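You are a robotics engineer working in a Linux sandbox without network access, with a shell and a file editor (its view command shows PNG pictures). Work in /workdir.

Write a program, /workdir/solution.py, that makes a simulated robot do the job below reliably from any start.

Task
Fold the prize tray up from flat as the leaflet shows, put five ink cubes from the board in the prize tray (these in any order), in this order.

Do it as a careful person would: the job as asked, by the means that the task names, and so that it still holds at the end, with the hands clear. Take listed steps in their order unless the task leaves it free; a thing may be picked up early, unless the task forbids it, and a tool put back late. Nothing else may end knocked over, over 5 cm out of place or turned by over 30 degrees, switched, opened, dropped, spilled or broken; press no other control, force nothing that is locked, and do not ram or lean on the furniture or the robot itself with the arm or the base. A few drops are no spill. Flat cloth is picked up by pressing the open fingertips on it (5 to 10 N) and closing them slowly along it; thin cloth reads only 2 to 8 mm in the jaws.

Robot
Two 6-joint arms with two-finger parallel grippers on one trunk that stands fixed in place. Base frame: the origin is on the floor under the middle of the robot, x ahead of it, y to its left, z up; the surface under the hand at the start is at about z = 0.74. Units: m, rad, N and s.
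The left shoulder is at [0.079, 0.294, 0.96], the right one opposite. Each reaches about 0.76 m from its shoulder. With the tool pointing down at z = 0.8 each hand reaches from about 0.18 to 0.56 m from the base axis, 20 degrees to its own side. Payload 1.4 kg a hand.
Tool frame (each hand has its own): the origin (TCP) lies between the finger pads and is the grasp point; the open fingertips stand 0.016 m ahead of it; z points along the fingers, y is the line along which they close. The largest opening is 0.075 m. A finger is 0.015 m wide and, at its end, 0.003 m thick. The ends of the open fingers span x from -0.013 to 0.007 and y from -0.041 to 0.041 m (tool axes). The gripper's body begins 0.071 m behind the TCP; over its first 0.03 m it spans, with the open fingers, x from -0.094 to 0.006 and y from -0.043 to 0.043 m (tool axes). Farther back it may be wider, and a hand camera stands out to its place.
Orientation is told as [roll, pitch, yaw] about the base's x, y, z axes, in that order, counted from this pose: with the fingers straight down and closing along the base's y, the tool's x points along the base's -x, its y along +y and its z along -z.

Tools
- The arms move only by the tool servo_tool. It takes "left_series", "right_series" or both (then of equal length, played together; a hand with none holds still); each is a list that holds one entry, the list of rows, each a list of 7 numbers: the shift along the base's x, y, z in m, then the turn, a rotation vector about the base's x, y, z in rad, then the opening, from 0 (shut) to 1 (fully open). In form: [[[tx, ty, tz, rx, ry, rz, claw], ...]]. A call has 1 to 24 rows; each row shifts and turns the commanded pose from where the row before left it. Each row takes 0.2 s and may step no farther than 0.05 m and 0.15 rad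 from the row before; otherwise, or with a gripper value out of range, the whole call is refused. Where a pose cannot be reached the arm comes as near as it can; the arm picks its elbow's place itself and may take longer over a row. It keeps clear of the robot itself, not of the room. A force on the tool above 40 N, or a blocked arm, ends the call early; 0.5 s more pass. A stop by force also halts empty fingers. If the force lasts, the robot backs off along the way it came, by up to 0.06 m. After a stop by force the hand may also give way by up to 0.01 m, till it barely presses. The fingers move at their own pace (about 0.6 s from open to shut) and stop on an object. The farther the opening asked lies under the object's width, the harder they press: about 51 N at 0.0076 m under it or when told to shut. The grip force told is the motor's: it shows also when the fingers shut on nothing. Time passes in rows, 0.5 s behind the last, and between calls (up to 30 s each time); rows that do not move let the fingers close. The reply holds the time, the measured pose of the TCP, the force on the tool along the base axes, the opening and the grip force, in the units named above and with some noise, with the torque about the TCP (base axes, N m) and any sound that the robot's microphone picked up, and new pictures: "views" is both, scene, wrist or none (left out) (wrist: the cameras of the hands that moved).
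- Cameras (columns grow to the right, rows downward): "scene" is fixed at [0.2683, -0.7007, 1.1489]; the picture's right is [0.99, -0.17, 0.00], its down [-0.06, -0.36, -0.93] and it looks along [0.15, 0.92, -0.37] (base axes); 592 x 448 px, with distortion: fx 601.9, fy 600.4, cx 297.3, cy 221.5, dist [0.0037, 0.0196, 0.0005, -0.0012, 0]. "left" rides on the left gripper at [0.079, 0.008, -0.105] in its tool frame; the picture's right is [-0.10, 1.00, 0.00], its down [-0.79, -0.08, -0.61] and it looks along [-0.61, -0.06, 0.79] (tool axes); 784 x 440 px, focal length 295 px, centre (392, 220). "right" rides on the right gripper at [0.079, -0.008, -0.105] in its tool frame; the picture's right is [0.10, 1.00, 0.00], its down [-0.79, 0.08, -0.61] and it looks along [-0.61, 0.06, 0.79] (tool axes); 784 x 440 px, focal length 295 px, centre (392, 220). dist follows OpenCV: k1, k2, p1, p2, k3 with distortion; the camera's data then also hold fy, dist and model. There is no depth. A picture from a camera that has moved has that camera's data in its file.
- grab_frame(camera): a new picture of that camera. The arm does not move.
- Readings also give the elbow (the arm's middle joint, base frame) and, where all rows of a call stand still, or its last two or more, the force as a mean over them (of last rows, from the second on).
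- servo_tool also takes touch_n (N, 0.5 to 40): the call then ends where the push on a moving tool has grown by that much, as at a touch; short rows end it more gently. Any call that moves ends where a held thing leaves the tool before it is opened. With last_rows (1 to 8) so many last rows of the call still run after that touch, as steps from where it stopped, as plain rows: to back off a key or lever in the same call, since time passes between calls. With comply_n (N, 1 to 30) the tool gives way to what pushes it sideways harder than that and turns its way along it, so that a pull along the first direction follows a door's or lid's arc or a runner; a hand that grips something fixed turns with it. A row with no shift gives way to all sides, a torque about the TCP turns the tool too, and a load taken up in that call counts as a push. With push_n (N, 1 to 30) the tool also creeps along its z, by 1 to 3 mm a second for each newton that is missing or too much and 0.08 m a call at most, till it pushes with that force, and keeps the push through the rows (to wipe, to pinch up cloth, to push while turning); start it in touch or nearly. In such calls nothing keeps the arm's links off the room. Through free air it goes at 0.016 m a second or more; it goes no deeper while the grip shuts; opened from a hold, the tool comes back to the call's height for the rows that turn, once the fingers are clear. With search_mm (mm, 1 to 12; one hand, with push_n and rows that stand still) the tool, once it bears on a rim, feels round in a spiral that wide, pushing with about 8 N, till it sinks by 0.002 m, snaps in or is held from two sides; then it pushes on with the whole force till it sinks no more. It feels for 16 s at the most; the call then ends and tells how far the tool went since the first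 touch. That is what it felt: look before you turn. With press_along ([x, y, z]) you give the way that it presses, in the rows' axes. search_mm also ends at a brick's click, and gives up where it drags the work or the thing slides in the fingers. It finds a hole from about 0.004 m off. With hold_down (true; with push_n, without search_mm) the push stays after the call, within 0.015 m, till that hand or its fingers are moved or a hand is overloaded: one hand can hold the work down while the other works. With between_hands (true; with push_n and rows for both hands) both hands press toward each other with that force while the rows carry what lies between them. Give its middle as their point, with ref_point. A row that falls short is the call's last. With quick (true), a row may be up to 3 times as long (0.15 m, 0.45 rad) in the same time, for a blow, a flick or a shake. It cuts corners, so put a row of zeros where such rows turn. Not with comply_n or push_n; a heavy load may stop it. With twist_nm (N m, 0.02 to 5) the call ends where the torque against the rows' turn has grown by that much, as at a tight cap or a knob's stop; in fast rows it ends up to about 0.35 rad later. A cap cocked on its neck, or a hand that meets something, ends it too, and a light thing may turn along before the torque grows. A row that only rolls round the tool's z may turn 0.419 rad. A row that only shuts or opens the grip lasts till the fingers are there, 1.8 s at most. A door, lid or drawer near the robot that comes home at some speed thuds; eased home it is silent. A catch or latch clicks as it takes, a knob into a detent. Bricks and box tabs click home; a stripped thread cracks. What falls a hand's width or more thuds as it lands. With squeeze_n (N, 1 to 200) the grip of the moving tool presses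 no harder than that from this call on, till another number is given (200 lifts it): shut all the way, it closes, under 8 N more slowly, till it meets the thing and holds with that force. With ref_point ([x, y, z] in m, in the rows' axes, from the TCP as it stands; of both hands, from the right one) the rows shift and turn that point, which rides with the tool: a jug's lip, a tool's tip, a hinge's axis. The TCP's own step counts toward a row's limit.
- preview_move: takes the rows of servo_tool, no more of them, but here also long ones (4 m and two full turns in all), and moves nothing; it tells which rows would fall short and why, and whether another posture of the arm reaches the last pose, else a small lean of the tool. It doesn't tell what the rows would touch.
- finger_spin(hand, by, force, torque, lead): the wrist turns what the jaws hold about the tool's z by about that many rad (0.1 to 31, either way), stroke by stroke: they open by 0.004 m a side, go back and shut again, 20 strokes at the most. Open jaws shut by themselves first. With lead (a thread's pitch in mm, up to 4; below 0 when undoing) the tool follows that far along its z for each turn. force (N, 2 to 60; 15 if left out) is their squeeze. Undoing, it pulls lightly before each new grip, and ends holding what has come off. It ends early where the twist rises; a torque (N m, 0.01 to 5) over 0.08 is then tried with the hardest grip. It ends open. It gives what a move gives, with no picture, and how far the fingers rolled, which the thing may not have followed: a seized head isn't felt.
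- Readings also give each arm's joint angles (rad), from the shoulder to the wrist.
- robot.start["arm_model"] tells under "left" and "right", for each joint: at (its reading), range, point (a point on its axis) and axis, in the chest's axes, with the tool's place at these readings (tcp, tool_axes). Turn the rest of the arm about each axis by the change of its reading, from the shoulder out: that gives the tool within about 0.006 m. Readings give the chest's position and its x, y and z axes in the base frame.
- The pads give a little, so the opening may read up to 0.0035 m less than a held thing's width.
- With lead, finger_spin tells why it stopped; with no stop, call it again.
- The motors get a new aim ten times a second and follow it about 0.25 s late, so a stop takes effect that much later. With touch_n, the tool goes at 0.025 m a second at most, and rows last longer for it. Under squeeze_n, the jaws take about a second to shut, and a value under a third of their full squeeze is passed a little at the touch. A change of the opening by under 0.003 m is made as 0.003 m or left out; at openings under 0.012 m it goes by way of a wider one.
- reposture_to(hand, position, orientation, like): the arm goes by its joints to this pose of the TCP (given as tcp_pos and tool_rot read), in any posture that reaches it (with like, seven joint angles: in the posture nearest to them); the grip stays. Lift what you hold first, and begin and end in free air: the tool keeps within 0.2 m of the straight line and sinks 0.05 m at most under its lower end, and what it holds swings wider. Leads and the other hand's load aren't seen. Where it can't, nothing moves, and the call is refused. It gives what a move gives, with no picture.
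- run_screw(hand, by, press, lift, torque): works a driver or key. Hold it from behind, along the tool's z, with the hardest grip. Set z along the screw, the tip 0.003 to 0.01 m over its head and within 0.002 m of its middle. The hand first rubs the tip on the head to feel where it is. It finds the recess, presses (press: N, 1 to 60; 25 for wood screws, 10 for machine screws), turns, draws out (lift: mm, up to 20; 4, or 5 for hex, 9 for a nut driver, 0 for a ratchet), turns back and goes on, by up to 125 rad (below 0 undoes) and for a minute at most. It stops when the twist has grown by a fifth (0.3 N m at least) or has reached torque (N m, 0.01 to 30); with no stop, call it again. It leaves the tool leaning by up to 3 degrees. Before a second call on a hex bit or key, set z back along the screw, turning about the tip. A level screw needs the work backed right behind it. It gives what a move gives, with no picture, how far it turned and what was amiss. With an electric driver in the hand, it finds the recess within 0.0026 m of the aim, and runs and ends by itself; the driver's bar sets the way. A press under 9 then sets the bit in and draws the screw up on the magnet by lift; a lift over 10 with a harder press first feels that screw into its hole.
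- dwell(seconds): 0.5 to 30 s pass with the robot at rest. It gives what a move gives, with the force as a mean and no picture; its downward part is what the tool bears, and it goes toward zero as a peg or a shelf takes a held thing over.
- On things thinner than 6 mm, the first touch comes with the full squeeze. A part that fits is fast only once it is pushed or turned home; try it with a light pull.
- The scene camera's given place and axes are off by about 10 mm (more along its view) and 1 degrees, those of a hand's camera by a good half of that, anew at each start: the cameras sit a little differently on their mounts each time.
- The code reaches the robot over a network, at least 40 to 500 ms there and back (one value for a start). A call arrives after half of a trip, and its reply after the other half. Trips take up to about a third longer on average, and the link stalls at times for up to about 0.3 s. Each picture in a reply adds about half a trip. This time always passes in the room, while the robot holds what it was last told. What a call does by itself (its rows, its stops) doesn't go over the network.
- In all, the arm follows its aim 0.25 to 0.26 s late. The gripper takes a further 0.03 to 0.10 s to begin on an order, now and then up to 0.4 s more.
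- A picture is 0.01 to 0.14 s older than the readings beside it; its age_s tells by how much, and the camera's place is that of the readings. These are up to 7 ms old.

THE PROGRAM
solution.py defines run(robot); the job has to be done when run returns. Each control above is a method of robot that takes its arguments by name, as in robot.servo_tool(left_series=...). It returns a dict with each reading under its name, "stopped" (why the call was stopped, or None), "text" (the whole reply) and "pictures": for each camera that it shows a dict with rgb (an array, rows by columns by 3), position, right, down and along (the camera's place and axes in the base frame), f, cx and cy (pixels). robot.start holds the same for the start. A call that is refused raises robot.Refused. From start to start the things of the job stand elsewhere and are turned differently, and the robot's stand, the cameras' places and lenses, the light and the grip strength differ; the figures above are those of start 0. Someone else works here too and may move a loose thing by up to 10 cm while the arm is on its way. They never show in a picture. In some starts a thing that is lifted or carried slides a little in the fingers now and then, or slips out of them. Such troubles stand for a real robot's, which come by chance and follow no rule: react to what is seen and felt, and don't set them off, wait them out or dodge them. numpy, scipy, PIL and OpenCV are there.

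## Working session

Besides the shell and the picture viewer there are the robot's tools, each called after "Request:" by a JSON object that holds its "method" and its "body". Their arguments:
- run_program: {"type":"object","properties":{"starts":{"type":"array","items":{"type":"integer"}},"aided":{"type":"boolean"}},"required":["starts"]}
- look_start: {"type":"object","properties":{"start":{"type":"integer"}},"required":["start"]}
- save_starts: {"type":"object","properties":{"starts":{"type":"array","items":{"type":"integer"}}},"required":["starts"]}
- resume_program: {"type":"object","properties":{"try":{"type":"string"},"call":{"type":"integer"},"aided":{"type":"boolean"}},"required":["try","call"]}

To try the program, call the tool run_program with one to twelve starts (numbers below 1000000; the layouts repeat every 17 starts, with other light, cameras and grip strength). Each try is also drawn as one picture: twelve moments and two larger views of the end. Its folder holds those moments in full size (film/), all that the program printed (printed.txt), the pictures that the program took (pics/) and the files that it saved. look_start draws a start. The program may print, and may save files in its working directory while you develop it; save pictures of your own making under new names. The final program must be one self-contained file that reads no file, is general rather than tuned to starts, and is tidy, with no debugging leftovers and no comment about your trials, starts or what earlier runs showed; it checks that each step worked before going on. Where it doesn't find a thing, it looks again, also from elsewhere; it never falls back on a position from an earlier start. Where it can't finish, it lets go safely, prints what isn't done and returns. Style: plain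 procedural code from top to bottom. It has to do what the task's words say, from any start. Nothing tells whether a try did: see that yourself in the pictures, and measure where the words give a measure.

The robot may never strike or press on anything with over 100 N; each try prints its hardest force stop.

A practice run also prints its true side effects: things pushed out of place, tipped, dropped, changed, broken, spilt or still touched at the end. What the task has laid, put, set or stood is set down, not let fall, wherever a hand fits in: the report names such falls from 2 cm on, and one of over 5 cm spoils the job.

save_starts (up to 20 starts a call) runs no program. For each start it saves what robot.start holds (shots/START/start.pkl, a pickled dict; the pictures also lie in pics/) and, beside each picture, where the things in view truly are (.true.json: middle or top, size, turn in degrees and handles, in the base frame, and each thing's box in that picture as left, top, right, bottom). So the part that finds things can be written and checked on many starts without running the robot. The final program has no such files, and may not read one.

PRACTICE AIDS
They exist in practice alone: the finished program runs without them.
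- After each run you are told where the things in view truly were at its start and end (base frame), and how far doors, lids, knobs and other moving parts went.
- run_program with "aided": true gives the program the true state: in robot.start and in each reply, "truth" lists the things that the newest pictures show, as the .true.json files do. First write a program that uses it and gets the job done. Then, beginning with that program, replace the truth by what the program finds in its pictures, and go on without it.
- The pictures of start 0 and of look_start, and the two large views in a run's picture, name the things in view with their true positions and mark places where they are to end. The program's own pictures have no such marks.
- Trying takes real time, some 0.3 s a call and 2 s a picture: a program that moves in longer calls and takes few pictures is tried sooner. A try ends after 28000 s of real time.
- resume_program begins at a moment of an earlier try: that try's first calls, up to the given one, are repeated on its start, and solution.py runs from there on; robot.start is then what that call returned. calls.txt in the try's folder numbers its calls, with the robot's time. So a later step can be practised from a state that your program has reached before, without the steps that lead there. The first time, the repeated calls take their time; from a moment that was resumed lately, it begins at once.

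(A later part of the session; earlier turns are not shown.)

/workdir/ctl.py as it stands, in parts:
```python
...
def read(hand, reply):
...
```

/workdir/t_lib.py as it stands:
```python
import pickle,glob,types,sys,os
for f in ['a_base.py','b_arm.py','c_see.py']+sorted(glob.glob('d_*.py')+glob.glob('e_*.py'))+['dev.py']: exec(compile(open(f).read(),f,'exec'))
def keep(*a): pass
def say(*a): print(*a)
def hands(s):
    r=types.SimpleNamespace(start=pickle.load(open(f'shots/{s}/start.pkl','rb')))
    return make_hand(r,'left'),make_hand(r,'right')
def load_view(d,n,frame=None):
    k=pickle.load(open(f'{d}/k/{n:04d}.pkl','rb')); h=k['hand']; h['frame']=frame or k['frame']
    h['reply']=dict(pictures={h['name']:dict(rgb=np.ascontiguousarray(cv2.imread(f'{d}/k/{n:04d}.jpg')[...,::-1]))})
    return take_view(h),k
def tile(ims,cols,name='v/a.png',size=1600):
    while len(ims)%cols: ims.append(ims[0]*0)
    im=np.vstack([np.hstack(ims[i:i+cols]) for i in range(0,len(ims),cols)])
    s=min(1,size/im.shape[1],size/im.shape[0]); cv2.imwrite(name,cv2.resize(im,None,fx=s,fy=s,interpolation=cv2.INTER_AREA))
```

```bash
cd /workdir && f(){ awk "/STATE walls/{p=1} p" runs/055_start$1/out.txt | grep -v "^ \|^CRASH\|^$" | sed -E 's/STOP stopped in row ([0-9]+) \((left|right) hand\): (.{22}).*\|/STOP\1 \3 |/; s/ l at / /' | cut -c1-175; }; echo "## 3"; f 3; echo "## 7"; f 7
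```

```text
## 3
STATE walls call 260 real 441 cpu 22
262 == 365,149,83 bw:77 fw:82 
267 hold 26 r at -0,-52,1 e -0,-0,-0 F -1,-4,19 w0.0  | 365,149,83 bw:77 fw:82 
STATE held1_267 call 267 real 453 cpu 22
270 ear down -88,122,9 e 0,-0,-1 F 1,0,1 w0.0  | 365,149,83 bw:77 fw:82 
271 ear swept 148 -43,66,18 e -0,0,-0 F 3,1,-2 w0.0  | 365,149,83 bw:76 fw:82 rbe:148 
274 == 365,149,83 bw:72 fw:82 rbe:76 
277 ear down 86,124,11 e -1,2,-0 F 1,-1,2 w0.0  | 365,149,83 bw:72 fw:82 rbe:(76) 
278 ear swept 148 41,65,17 e -0,-1,0 F -1,-1,0 w0.0  | 365,149,83 bw:72 fw:79 rbe:76 rfe:143 
281 == 365,149,83 bw:72 fw:76 rbe:76 rfe:73 
285 ear down 47,122,21 e 0,-1,1 F 1,1,1 w0.0  | 365,150,83 bw:72 fw:76 rbe:76 rfe:73 
286 ear swept 154 48,61,19 e 2,-2,1 F -4,0,0 w0.0  | 365,150,83 bw:72 fw:75 rbe:76 rfe:153 
289 == 365,150,83 bw:72 fw:74 rbe:76 rfe:79 
STATE ears1_289 call 289 real 513 cpu 24
298 LIFT v1 rest -0.0 end x0 w46.2 g13 rolled 36 -15,144,26 e -1,-5,-4 F -4,3,20 w33.6  | 365,150,83 bw:80 fw:78 rbe:103 rfe:93 
301 == 365,150,83 bw:77 fw:81 rbe:76 rfe:80 
306 LIFT v2 rest 3.6 end x0 w66.0 g4 rolled 36 -17,139,36 e -7,2,2 F 1,0,2 w48.6 STOP7 the held thing left th | 365,150,83 bw:80 fw:91 rbe:102 rfe:119 riw:10 
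309 == 365,149,83 bw:78 fw:82 rbe:76 rfe:80 riw:(10) 
314 LIFT v3 rest 9.0 end x0 w66.9 g13 rolled 36 -12,138,36 e -3,3,2 F -1,5,17 w46.8  | 365,151,83 bw:80 fw:92 rbe:98 rfe:115 riw:48 rwt:15 
317 == 365,150,83 bw:78 fw:82 rbe:76 rfe:79 riw:(20) 
323 LIFT v0 rest 20.9 end x0 w64.5 g8 rolled 36 -15,139,37 e -5,7,5 F 2,0,2 w41.1 STOP6 the held thing left th | 365,151,83 bw:80 fw:90 rbe:97 rfe:118 riw:60 row:6 rwt:10 
326 == 366,145,83 bw:78 fw:82 rbe:76 rfe:80 riw:(33) 
332 LIFT v1 rest 34.7 end x0 w63.0 g4 rolled 31 -17,122,28 e -4,-1,-0 F -6,5,19 w34.2  | 369,144,82 bw:78 fw:92 rbe:113 rfe:111 riw:89 row:4 rwt:13 
335 == 370,143,82 bw:76 fw:82 rbe:76 rfe:80 riw:(46) 
340 near -9,141,18 e 0,4,0 F 2,3,23 w36.3  | 370,143,82 bw:76 fw:82 rbe:76 rfe:80 riw:62 rwt:6 
341 top 1 -11,134,18 e -1,-1,-1 F 5,0,22 w20.4  | 370,143,82 bw:76 fw:82 rbe:76 rfe:80 riw:83 rwt:9 
342 top 9 -8,130,20 e 1,-1,0 F 0,2,24 w18.6  | 370,143,82 bw:76 fw:82 rbe:79 rfe:80 riw:67 rwt:48 
343 top 16 -8,125,20 e 1,-1,-0 F 1,1,24 w14.1  | 370,143,82 bw:76 fw:82 rbe:86 rfe:88 riw:16 rwt:108 
346 == 369,140,82 bw:76 fw:82 rbe:76 rfe:80 riw:28 rwt:(58) 
351 near -8,140,19 e 0,4,1 F 0,5,23 w36.6  | 369,140,82 bw:76 fw:82 rbe:76 rfe:80 riw:28 rwt:58 
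352 top 1 -8,132,19 e 1,-3,0 F 4,2,20 w18.0  | 369,140,82 bw:76 fw:82 rbe:76 rfe:80 riw:33 rwt:69 
353 top 9 -8,127,19 e 0,-3,-0 F 0,1,23 w15.0  | 369,140,82 bw:76 fw:82 rbe:80 rfe:80 riw:13 rwt:106 
354 top 16 -8,124,20 e 0,-2,-0 F 2,2,22 w13.5  | 369,140,82 bw:76 fw:82 rbe:87 rfe:91 riw:5 rwt:120 
357 == 368,136,81 bw:76 fw:82 rbe:76 rfe:80 riw:22 rwt:(66) 
STATE curl1_357 call 357 real 651 cpu 30
359 start -2,144,23 e -2,-1,-2 F 2,-1,2 w30.0  | 368,136,81 bw:76 fw:82 rbe:76 rfe:80 riw:22 rwt:66 
360 start -2,147,24 e -2,2,-1 F -4,-1,1 w30.0  | 368,136,81 bw:76 fw:82 rbe:76 rfe:80 riw:22 rwt:66 
361 gripped 1,147,26 e 1,2,0 F -1,-0,1 w1.2  | 368,138,81 bw:76 fw:82 rbe:76 rfe:79 riw:26 rwt:62 
362 raised 30 -2,135,47 e -2,4,-2 F -2,1,-3 w1.5  | 367,139,82 t1 bw:76 fw:82 rbe:76 rfe:79 riw:21 row:22 rwt:60 
363 raised 55 -1,120,63 e -1,4,0 F -0,1,-2 w1.5  | 368,139,82 t1 bw:76 fw:81 rbe:76 rfe:80 riw:9 row:50 rwt:46 
364 raised 70 0,104,70 e 0,-0,2 F -5,3,-0 w1.5  | 368,138,81 t1 bw:74 fw:79 rbe:83 rfe:85 row:71 rwt:36 
365 raised 80 -0,96,70 e -0,0,1 F -3,3,0 w1.2  | 367,132,81 t1 bw:74 fw:79 rbe:84 rfe:85 row:73 rwt:36 
366 raised 45 1,115,57 e 1,-6,-1 F 1,-0,1 w1.2  | 365,126,81 t1 bw:74 fw:79 rbe:76 rfe:80 riw:18 row:39 rwt:51 
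367 away 2,112,115 e 1,-2,-1 F 1,-0,-3 w50.4  | 365,126,81 bw:74 fw:79 rbe:76 rfe:80 riw:18 row:(39) rwt:52 
369 == 365,126,81 bw:74 fw:79 rbe:(76) rfe:80 riw:18 row:(39) rwt:52 
371 start 0,159,56 e 0,-0,0 F 1,0,1 w32.4  | 365,126,81 bw:74 fw:79 rbe:76 rfe:80 riw:18 row:36 rwt:52 
372 start -2,160,52 e -2,-0,-3 F 3,1,-2 w32.4  | 365,126,81 bw:74 fw:79 rbe:76 rfe:80 riw:18 row:36 rwt:52 
373 tuck 42 34 2,131,58 e 2,-1,2 F 4,1,-1 w32.4  | 364,109,80 bw:74 fw:79 rbe:76 rfe:79 riw:21 row:36 rwt:57 
374 tuck 24 35 0,115,57 e 0,1,0 F 4,1,-1 w32.4  | 360,97,81 bw:74 fw:79 rbe:76 rfe:79 riw:24 row:36 rwt:62 
375 tuck 10 35 1,99,57 e 1,0,-0 F 3,2,-0 w32.4  | 359,88,81 bw:74 fw:79 rbe:76 rfe:79 riw:28 row:39 rwt:68 
376 tuck 7 33 1,94,56 e 1,3,5 F 2,2,1 w29.1  | 359,88,81 bw:76 fw:79 rbe:79 rfe:79 riw:33 row:33 rwt:80 
377 tuck 6 26 0,90,39 e 0,0,-3 F 1,2,2 w23.1  | 359,88,81 bw:79 fw:82 rbe:96 rfe:96 riw:50 row:16 rwt:104 
378 tuck 4 20 -1,91,36 e -1,-2,-0 F -4,1,2 w15.0  | 358,88,81 bw:79 fw:82 rbe:92 rfe:93 riw:51 row:11 rwt:105 
379 up -2,93,30 e -2,-0,-4 F -1,-1,-2 w12.0  | 358,88,81 bw:77 fw:81 rbe:86 rfe:86 riw:44 row:16 rwt:90 
380 up 2,91,36 e 2,-2,2 F 5,-1,-0 w12.0  | 360,87,80 bw:77 fw:81 rbe:80 rfe:80 riw:39 row:22 rwt:82 
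381 shut 9 1,91,34 e 1,-2,4 F 0,-0,2 w0.0  | 360,88,80 bw:77 fw:81 rbe:76 rfe:80 riw:34 row:23 rwt:78 
382 slid -8,93,10 e -8,0,-14 F -1,1,5 w0.0  | 356,89,82 bw:78 fw:81 rbe:89 rfe:89 riw:57 rwt:108 
383 slid -8,91,6 e -8,-1,-6 F 1,1,12 w0.0  | 356,89,82 bw:78 fw:81 rbe:76 rfe:80 riw:50 rwt:132 
385 up 9,93,42 e 9,1,8 F -3,-1,-2 w11.4  | 357,91,82 bw:78 fw:79 rbe:76 rfe:80 riw:50 row:11 rwt:131 
386 up 1,93,36 e 1,0,2 F 3,1,2 w11.4  | 357,91,82 bw:78 fw:79 rbe:76 rfe:80 riw:50 row:11 rwt:131 
387 shut 7 -3,94,28 e -3,1,-2 F -2,1,1 w0.0  | 357,91,82 bw:78 fw:79 rbe:76 rfe:80 riw:50 row:11 rwt:131 
388 slid -12,94,9 e -12,1,-15 F 1,1,2 w0.0  | 357,91,83 bw:78 fw:78 rbe:76 rfe:77 riw:51 row:3 rwt:130 
389 slid -12,94,6 e -12,1,-6 F -2,0,10 w0.0  | 357,91,83 bw:78 fw:78 rbe:76 rfe:76 riw:47 rwt:135 
391 up 12,92,39 e 12,-1,5 F -1,1,-2 w12.6  | 359,95,82 bw:77 fw:78 rbe:76 rfe:79 riw:49 row:10 rwt:132 
392 up -1,94,36 e -1,2,2 F 2,0,1 w12.6  | 359,95,82 bw:77 fw:78 rbe:76 rfe:79 riw:49 row:10 rwt:132 
393 shut 11 -3,95,30 e -3,2,0 F -1,-0,2 w0.0  | 359,95,82 bw:77 fw:78 rbe:76 rfe:79 riw:49 row:10 rwt:132 
394 slid -15,96,6 e -15,3,-18 F 2,0,6 w0.0  | 359,94,83 bw:77 fw:78 rbe:76 rfe:76 riw:50 rwt:132 
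395 slid -15,94,5 e -15,2,-7 F 1,0,16 w0.0  | 359,94,83 bw:77 fw:78 rbe:76 rfe:76 riw:34 rwt:147 
396  -17,95,6 e -17,2,-6 F -2,0,1 w8.1 STOP2 the force on the tool  | 359,95,84 bw:77 fw:78 rbe:76 rfe:76 riw:35 rwt:145 
397 up 1,92,31 e 1,-1,-3 F -4,0,-2 w12.9  | 360,95,83 bw:77 fw:78 rbe:76 rfe:78 riw:46 row:10 rwt:135 
398 up -0,94,34 e -0,1,0 F -0,-0,-3 w12.9  | 360,95,83 bw:77 fw:78 rbe:76 rfe:78 riw:46 row:10 rwt:135 
399 shut 9 0,94,31 e 0,1,1 F -1,-0,2 w0.0  | 360,95,83 bw:77 fw:78 rbe:76 rfe:78 riw:46 row:10 rwt:135 
400 slid -13,95,6 e -13,2,-18 F -2,1,3 w0.0  | 360,94,84 bw:77 fw:78 rbe:76 rfe:75 riw:47 rwt:134 
401 slid -13,94,5 e -13,1,-7 F 0,-1,10 w0.0  | 360,94,84 bw:77 fw:78 rbe:76 rfe:75 riw:41 rwt:141 
403 away 1,94,95 e 12,0,5 F -1,0,-3 w35.1  | 357,99,82 bw:75 fw:78 rbe:90 rfe:98 riw:48 row:8 rwt:133 
406  6,90,119 e -14,25,-1 F -5,2,-1 w74.4  left hand out of reach, approached as far as the arm can: row 3 (row 3: the arm would meet the other arm; short by 0.027 m and 0.0 r
406 == 357,99,82 bw:75 fw:78 rbe:90 rfe:98 riw:48 row:8 rwt:133 
ValueError: not latched
## 7
STATE walls call 305 real 554 cpu 28
307 == 390,228,-90 bw:78 fw:78 
312 hold 26 r at 2,-51,2 e 2,1,-0 F 3,2,17 w0.0  | 390,228,-90 bw:78 fw:78 
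STATE held1_312 call 312 real 564 cpu 29
316 ear down -89,122,11 e -1,0,1 F 1,-0,3 w0.0  | 390,228,-90 bw:78 fw:78 
317 ear swept 148 -42,66,19 e -0,0,1 F 3,2,-1 w0.0  | 390,228,-90 bw:78 fw:76 lfe:150 
320 == 390,228,-90 bw:78 fw:73 lfe:77  SEEN w 75 79 [-1: e 0 0 o 0 c 0] [+1: e 78 -1 o -2 c 8]
324 ear down 88,124,11 e 0,1,1 F 1,1,0 w0.0  | 390,228,-90 bw:78 fw:73 lfe:(77) 
325 ear swept 148 44,67,18 e 1,1,1 F -3,-1,2 w0.0  | 390,228,-90 bw:77 fw:73 lbe:145 lfe:77 
328 == 390,228,-90 bw:74 fw:73 lbe:74 lfe:77 
STATE ears1_328 call 328 real 598 cpu 30
334 LIFT v2 rest -0.1 end x-0 w61.5 g12 rolled 36 -3,139,34 e 4,0,0 F -1,0,2 w46.0 STOP7 the held thing left th | 390,228,-90 bw:74 fw:77 lbe:133 lfe:77 liw:3 
337 == 390,228,-90 bw:73 fw:77 lbe:81 lfe:77 liw:(3) 
346 LIFT v3 rest 3.9 end x-0 w42.5 g11 rolled 36 -14,154,28 e 0,-0,-1 F -1,3,21 w37.7  | 390,231,-90 bw:77 fw:83 lbe:89 lfe:94 liw:40 lwt:5 
349 == 391,231,-90 bw:81 fw:78 lbe:81 lfe:77 liw:(16) 
354 LIFT v0 rest 18.0 end x0 w59.7 g8 rolled 36 -7,140,29 e 1,4,-3 F -1,6,16 w40.3  | 391,226,-90 bw:78 fw:82 lbe:105 lfe:87 liw:46 lwt:15 
357 == 391,225,-91 bw:73 fw:76 lbe:81 lfe:77 liw:(19) 
362 LIFT v1 rest 21.2 end x0 w65.0 g9 rolled 36 -4,138,30 e 4,6,-2 F -3,7,15 w40.5  | 391,225,-91 bw:73 fw:79 lbe:130 lfe:77 liw:62 lwt:12 
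365 == 391,225,-91 bw:65 fw:79 lbe:84 lfe:77 liw:(29) lwt:(3) 
371 LIFT v2 rest 32.3 end x0 w64.3 g4 rolled 35 -7,123,25 e 0,-2,-4 F -3,5,16 w32.5  | 391,227,-91 bw:83 fw:82 lbe:158 lfe:105 liw:94 lwt:15 
374 == 389,227,-90 bw:78 fw:70 lbe:91 lfe:77 liw:(49) lwt:(4) 
379 near -8,142,18 e 0,5,-1 F 2,3,21 w36.5  | 389,227,-90 bw:78 fw:70 lbe:91 lfe:77 liw:60 lwt:6 
380 top 1 -8,134,17 e -0,-1,-1 F 1,-1,21 w20.5  | 389,227,-90 bw:78 fw:70 lbe:91 lfe:77 liw:77 lwt:10 
381 top 9 -8,130,19 e 0,-1,-1 F 4,1,20 w16.8  | 389,227,-90 bw:78 fw:70 lbe:91 lfe:77 liw:69 lwt:47 
382 top 16 -8,133,18 e -0,6,-2 F -0,1,17 w3.0  | 389,227,-90 bw:78 fw:70 lbe:91 lfe:77 liw:53 lwt:58 
385 == 389,227,-90 bw:78 fw:70 lbe:91 lfe:(77) liw:49 lwt:(45) 
STATE curl1_385 call 385 real 713 cpu 35
387 start 1,143,26 e 1,0,0 F 1,-0,2 w30.2  | 389,227,-90 bw:78 fw:70 lbe:91 lfe:77 liw:49 lwt:45 
388 gripped 0,144,24 e 0,1,-1 F -0,-1,2 w1.3  | 389,227,-90 bw:78 fw:70 lbe:91 lfe:77 liw:49 lwt:46 
389 raised 30 -4,134,50 e -4,2,1 F -2,2,-2 w1.3  | 387,227,-89 t1 bw:78 fw:70 lbe:91 lfe:77 liw:35 low:24 lwt:43 
390 raised 55 -0,120,63 e -0,4,-0 F -0,2,-3 w1.3  | 389,227,-90 t1 bw:78 fw:70 lbe:91 lfe:77 liw:25 low:47 lwt:33 
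391 raised 70 0,103,69 e 0,-1,1 F -0,3,-3 w1.3  | 390,226,-90 t1 bw:78 fw:70 lbe:91 lfe:82 liw:15 low:70 lwt:24 
392 raised 80 0,93,70 e 0,-2,1 F -4,4,0 w1.3  | 390,226,-90 t1 bw:78 fw:70 lbe:91 lfe:86 liw:7 low:82 lwt:21 
393 raised 45 1,116,57 e 1,-5,-1 F -1,-1,2 w1.3  | 390,218,-90 t1 bw:78 fw:70 lbe:91 lfe:77 liw:29 low:45 lwt:35 
394 away 3,114,117 e 2,-2,0 F -3,-0,-2 w50.3  | 390,218,-90 bw:78 fw:70 lbe:(91) lfe:77 liw:29 low:(45) lwt:35 
396 == 390,218,-90 bw:78 fw:70 lbe:91 lfe:(77) liw:29 low:(45) lwt:35  SEEN w 71 78 [-1: e 0 0 o 0 c 0] [+1: e 78 88 o 34 c 76]
398 start -0,159,57 e -0,-1,1 F -0,0,2 w32.3  | 390,218,-90 bw:78 fw:70 lbe:91 lfe:77 liw:29 low:39 lwt:35 
399 tuck 42 34 -1,134,54 e -1,2,-2 F 3,3,-1 w32.0  | 390,207,-91 bw:78 fw:70 lbe:91 lfe:77 liw:38 low:40 lwt:49 
400 tuck 24 35 -1,116,58 e -1,2,1 F 3,2,-0 w32.0  | 390,207,-91 bw:78 fw:70 lbe:91 lfe:85 liw:42 low:59 lwt:55 
401 tuck 10 35 -1,98,59 e -1,-1,3 F 4,2,1 w32.0  | 390,207,-91 bw:78 fw:73 lbe:91 lfe:112 liw:39 low:80 lwt:54 
402 tuck 7 33 -0,84,62 e -0,-7,10 F 2,1,7 w29.3  | 390,207,-91 bw:81 fw:82 lbe:109 lfe:133 liw:39 low:93 lwt:54 
403 tuck 6 26 -0,80,62 e -0,-10,20 F -1,-1,21 w23.8  | 390,207,-91 bw:82 fw:82 lbe:109 lfe:134 liw:36 low:93 lwt:58 
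404 tuck 4 20 -4,80,56 e -4,-13,20 F 0,-4,33 w16.5  | 390,207,-91 bw:82 fw:84 lbe:110 lfe:135 liw:31 low:93 lwt:62 
405 up -4,80,40 e -4,-13,6 F -1,-7,36 w16.3  | 390,207,-91 bw:82 fw:84 lbe:109 lfe:135 liw:33 low:93 lwt:62 
406 up -7,76,48 e -7,-16,14 F 1,-0,4 w22.5 STOP1 the force on the tool  | 388,207,-90 bw:81 fw:80 lbe:94 lfe:92 liw:44 low:89 lwt:57 
407 shut 9 -7,86,46 e -7,-7,16 F -6,-3,13 w7.7  | 388,207,-90 bw:81 fw:81 lbe:89 lfe:89 liw:78 low:88 lwt:55 
408 slid -7,86,44 e -7,-6,20 F -0,-2,29 w7.5  | 388,207,-90 bw:81 fw:81 lbe:89 lfe:89 liw:78 low:88 lwt:56 
409 slid -10,86,39 e -10,-6,27 F -4,-2,37 w7.5  | 388,207,-90 bw:82 fw:82 lbe:89 lfe:89 liw:78 low:88 lwt:56 
411 up -6,87,43 e -6,-6,9 F -1,-3,30 w13.5  | 389,207,-90 t1 bw:82 fw:82 lbe:88 lfe:88 liw:65 low:84 lwt:54 
412 up -7,87,39 e -7,-5,5 F -7,-6,38 w13.5  | 389,207,-90 t1 bw:82 fw:82 lbe:88 lfe:88 liw:65 low:84 lwt:55 
413 shut 7 -15,84,47 e -15,-9,17 F -0,-1,5 w11.0 STOP2 the force on the tool  | 383,205,-88 bw:82 fw:82 lbe:89 lfe:89 liw:70 low:85 lwt:54 
414 slid -15,85,45 e -15,-8,21 F -5,-4,25 w6.7  | 383,205,-88 t1 bw:83 fw:83 lbe:89 lfe:89 liw:80 low:87 lwt:62 
415 slid -17,85,42 e -17,-8,30 F 0,-3,33 w7.0  | 383,205,-88 t1 bw:83 fw:83 lbe:89 lfe:89 liw:79 low:87 lwt:62 
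417 up -14,86,44 e -14,-7,10 F -3,-3,30 w13.0  | 383,206,-88 t1 bw:83 fw:83 lbe:88 lfe:88 liw:65 low:83 lwt:56 
418 up -27,83,49 e -27,-10,15 F 1,-0,4 w13.2 STOP1 the force on the tool  | 376,203,-86 bw:82 fw:82 lbe:88 lfe:88 liw:60 low:79 lwt:52 
419 shut 11 8,107,24 e 8,14,-6 F -3,2,3 w0.0  | 395,186,-92 bw:81 fw:79 lbe:82 lfe:77 liw:45 low:24 lwt:48 
420 slid 6,108,1 e 6,15,-23 F 1,1,9 w0.0  | 394,180,-92 bw:81 fw:79 lbe:82 lfe:77 liw:57 lwt:51 
421 slid 7,108,1 e 7,15,-11 F 0,2,17 w0.0  | 394,180,-92 bw:81 fw:79 lbe:82 lfe:77 liw:57 lwt:51 
423 up 5,81,34 e 5,-12,-0 F 5,0,-1 w12.5  | 390,160,-92 bw:81 fw:79 lbe:82 lfe:77 liw:53 low:40 lwt:50 
424 up 1,89,34 e 1,-4,0 F -3,-1,2 w12.5  | 389,160,-92 bw:81 fw:79 lbe:82 lfe:77 liw:52 low:26 lwt:45 
425 shut 9 1,89,30 e 1,-4,-0 F -1,-0,2 w0.0  | 389,160,-92 bw:81 fw:79 lbe:82 lfe:77 liw:52 low:26 lwt:45 
426 slid -15,90,4 e -15,-3,-20 F -2,-1,1 w0.0  | 389,160,-92 bw:81 fw:79 lbe:82 lfe:77 liw:52 low:26 lwt:45 
427 slid -15,90,2 e -15,-3,-10 F -3,0,10 w0.0  | 389,160,-92 bw:81 fw:79 lbe:82 lfe:77 liw:52 low:26 lwt:45 
429 away -0,89,94 e 13,3,4 F -1,0,-2 w35.2  | 389,144,-92 bw:81 fw:79 lbe:82 lfe:76 liw:52 low:26 lwt:45 
432  -2,110,120 e -21,45,-0 F -5,1,-0 w73.7  left hand out of reach, approached as far as the arm can: row 2 (row 2: the arm would meet the other arm; short by 0.021 m and 0.0
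432 == 389,144,-92 bw:81 fw:79 lbe:82 lfe:76 liw:52 low:26 lwt:45 
ValueError: not latched
```

```bash
cd /workdir && sed -n '265,268p;371,374p' runs/055_start3/calls.txt | cut -c1-300; ls runs/055_start3/k | tr '\n' ' ' | tail -c 400; grep -n "hold" old/*.py steps.py ctl.py | head -20; python3 - <<'E'
exec(open('t_lib.py').read())
tile([cv2.imread('runs/055_start3/k/%04d.jpg'%n) for n in (288,356,368,405)],2,size=1400)
E
```

```text
265 550.7 s servo_tool
266 551.7 s servo_tool
267 553.8 s servo_tool
268 557.5 s servo_tool
371 765.8 s servo_tool
372 766.8 s servo_tool
373 768.7 s servo_tool
374 770.3 s servo_tool
pkl 0308.jpg 0308.pkl 0309.jpg 0309.pkl 0310.jpg 0310.pkl 0316.jpg 0316.pkl 0317.jpg 0317.pkl 0318.jpg 0318.pkl 0325.jpg 0325.pkl 0326.jpg 0326.pkl 0327.jpg 0327.pkl 0334.jpg 0334.pkl 0335.jpg 0335.pkl 0336.jpg 0336.pkl 0345.jpg 0345.pkl 0346.jpg 0346.pkl 0347.jpg 0347.pkl 0356.jpg 0356.pkl 0357.jpg 0357.pkl 0368.jpg 0368.pkl 0369.jpg 0369.pkl 0404.jpg 0404.pkl 0405.jpg 0405.pkl 0406.jpg 0406.pkl old/e3.py:9:    glide(R, [(W(10, -75, 4),), (None, None, None, [0, 0, -25])], step=0.005, tag='hold')
old/e4.py:49:    glide(R, [(W(0, -60, 5),), (None, None, None, [0, 0, -22])], step=0.005, tag='hold')
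old/e6.py:1:def hold_floor(hand, tray, end, press=15):
old/e6.py:8:    return glide(hand, [(spot,), (None, None, None, -press * UP)], step=0.005, tag='hold')
old/e6.py:73:    hold_floor(R, tray, 1)
old/e7.py:27:    glide(R, [(W(30, -50, 5),), (None, None, None, [0, 0, -22])], step=0.005, tag='hold', views='both')
old/e8.py:1:def hold_floor(hand, tray, end, press=15):
old/e8.py:8:    return glide(hand, [(spot,), (None, None, None, -press * UP)], step=0.005, tag='hold')
old/steps.py:65:    """One finger pins the card, the other holds the flap's edge; rolling the hand about the pin bends the flap up."""
old/t_r.py:18:print('holder: min fwd pitch with yaw 90 / yaw 60')
steps.py:65:    """One finger pins the card, the other holds the flap's edge; rolling the hand about the pin bends the flap up."""
```

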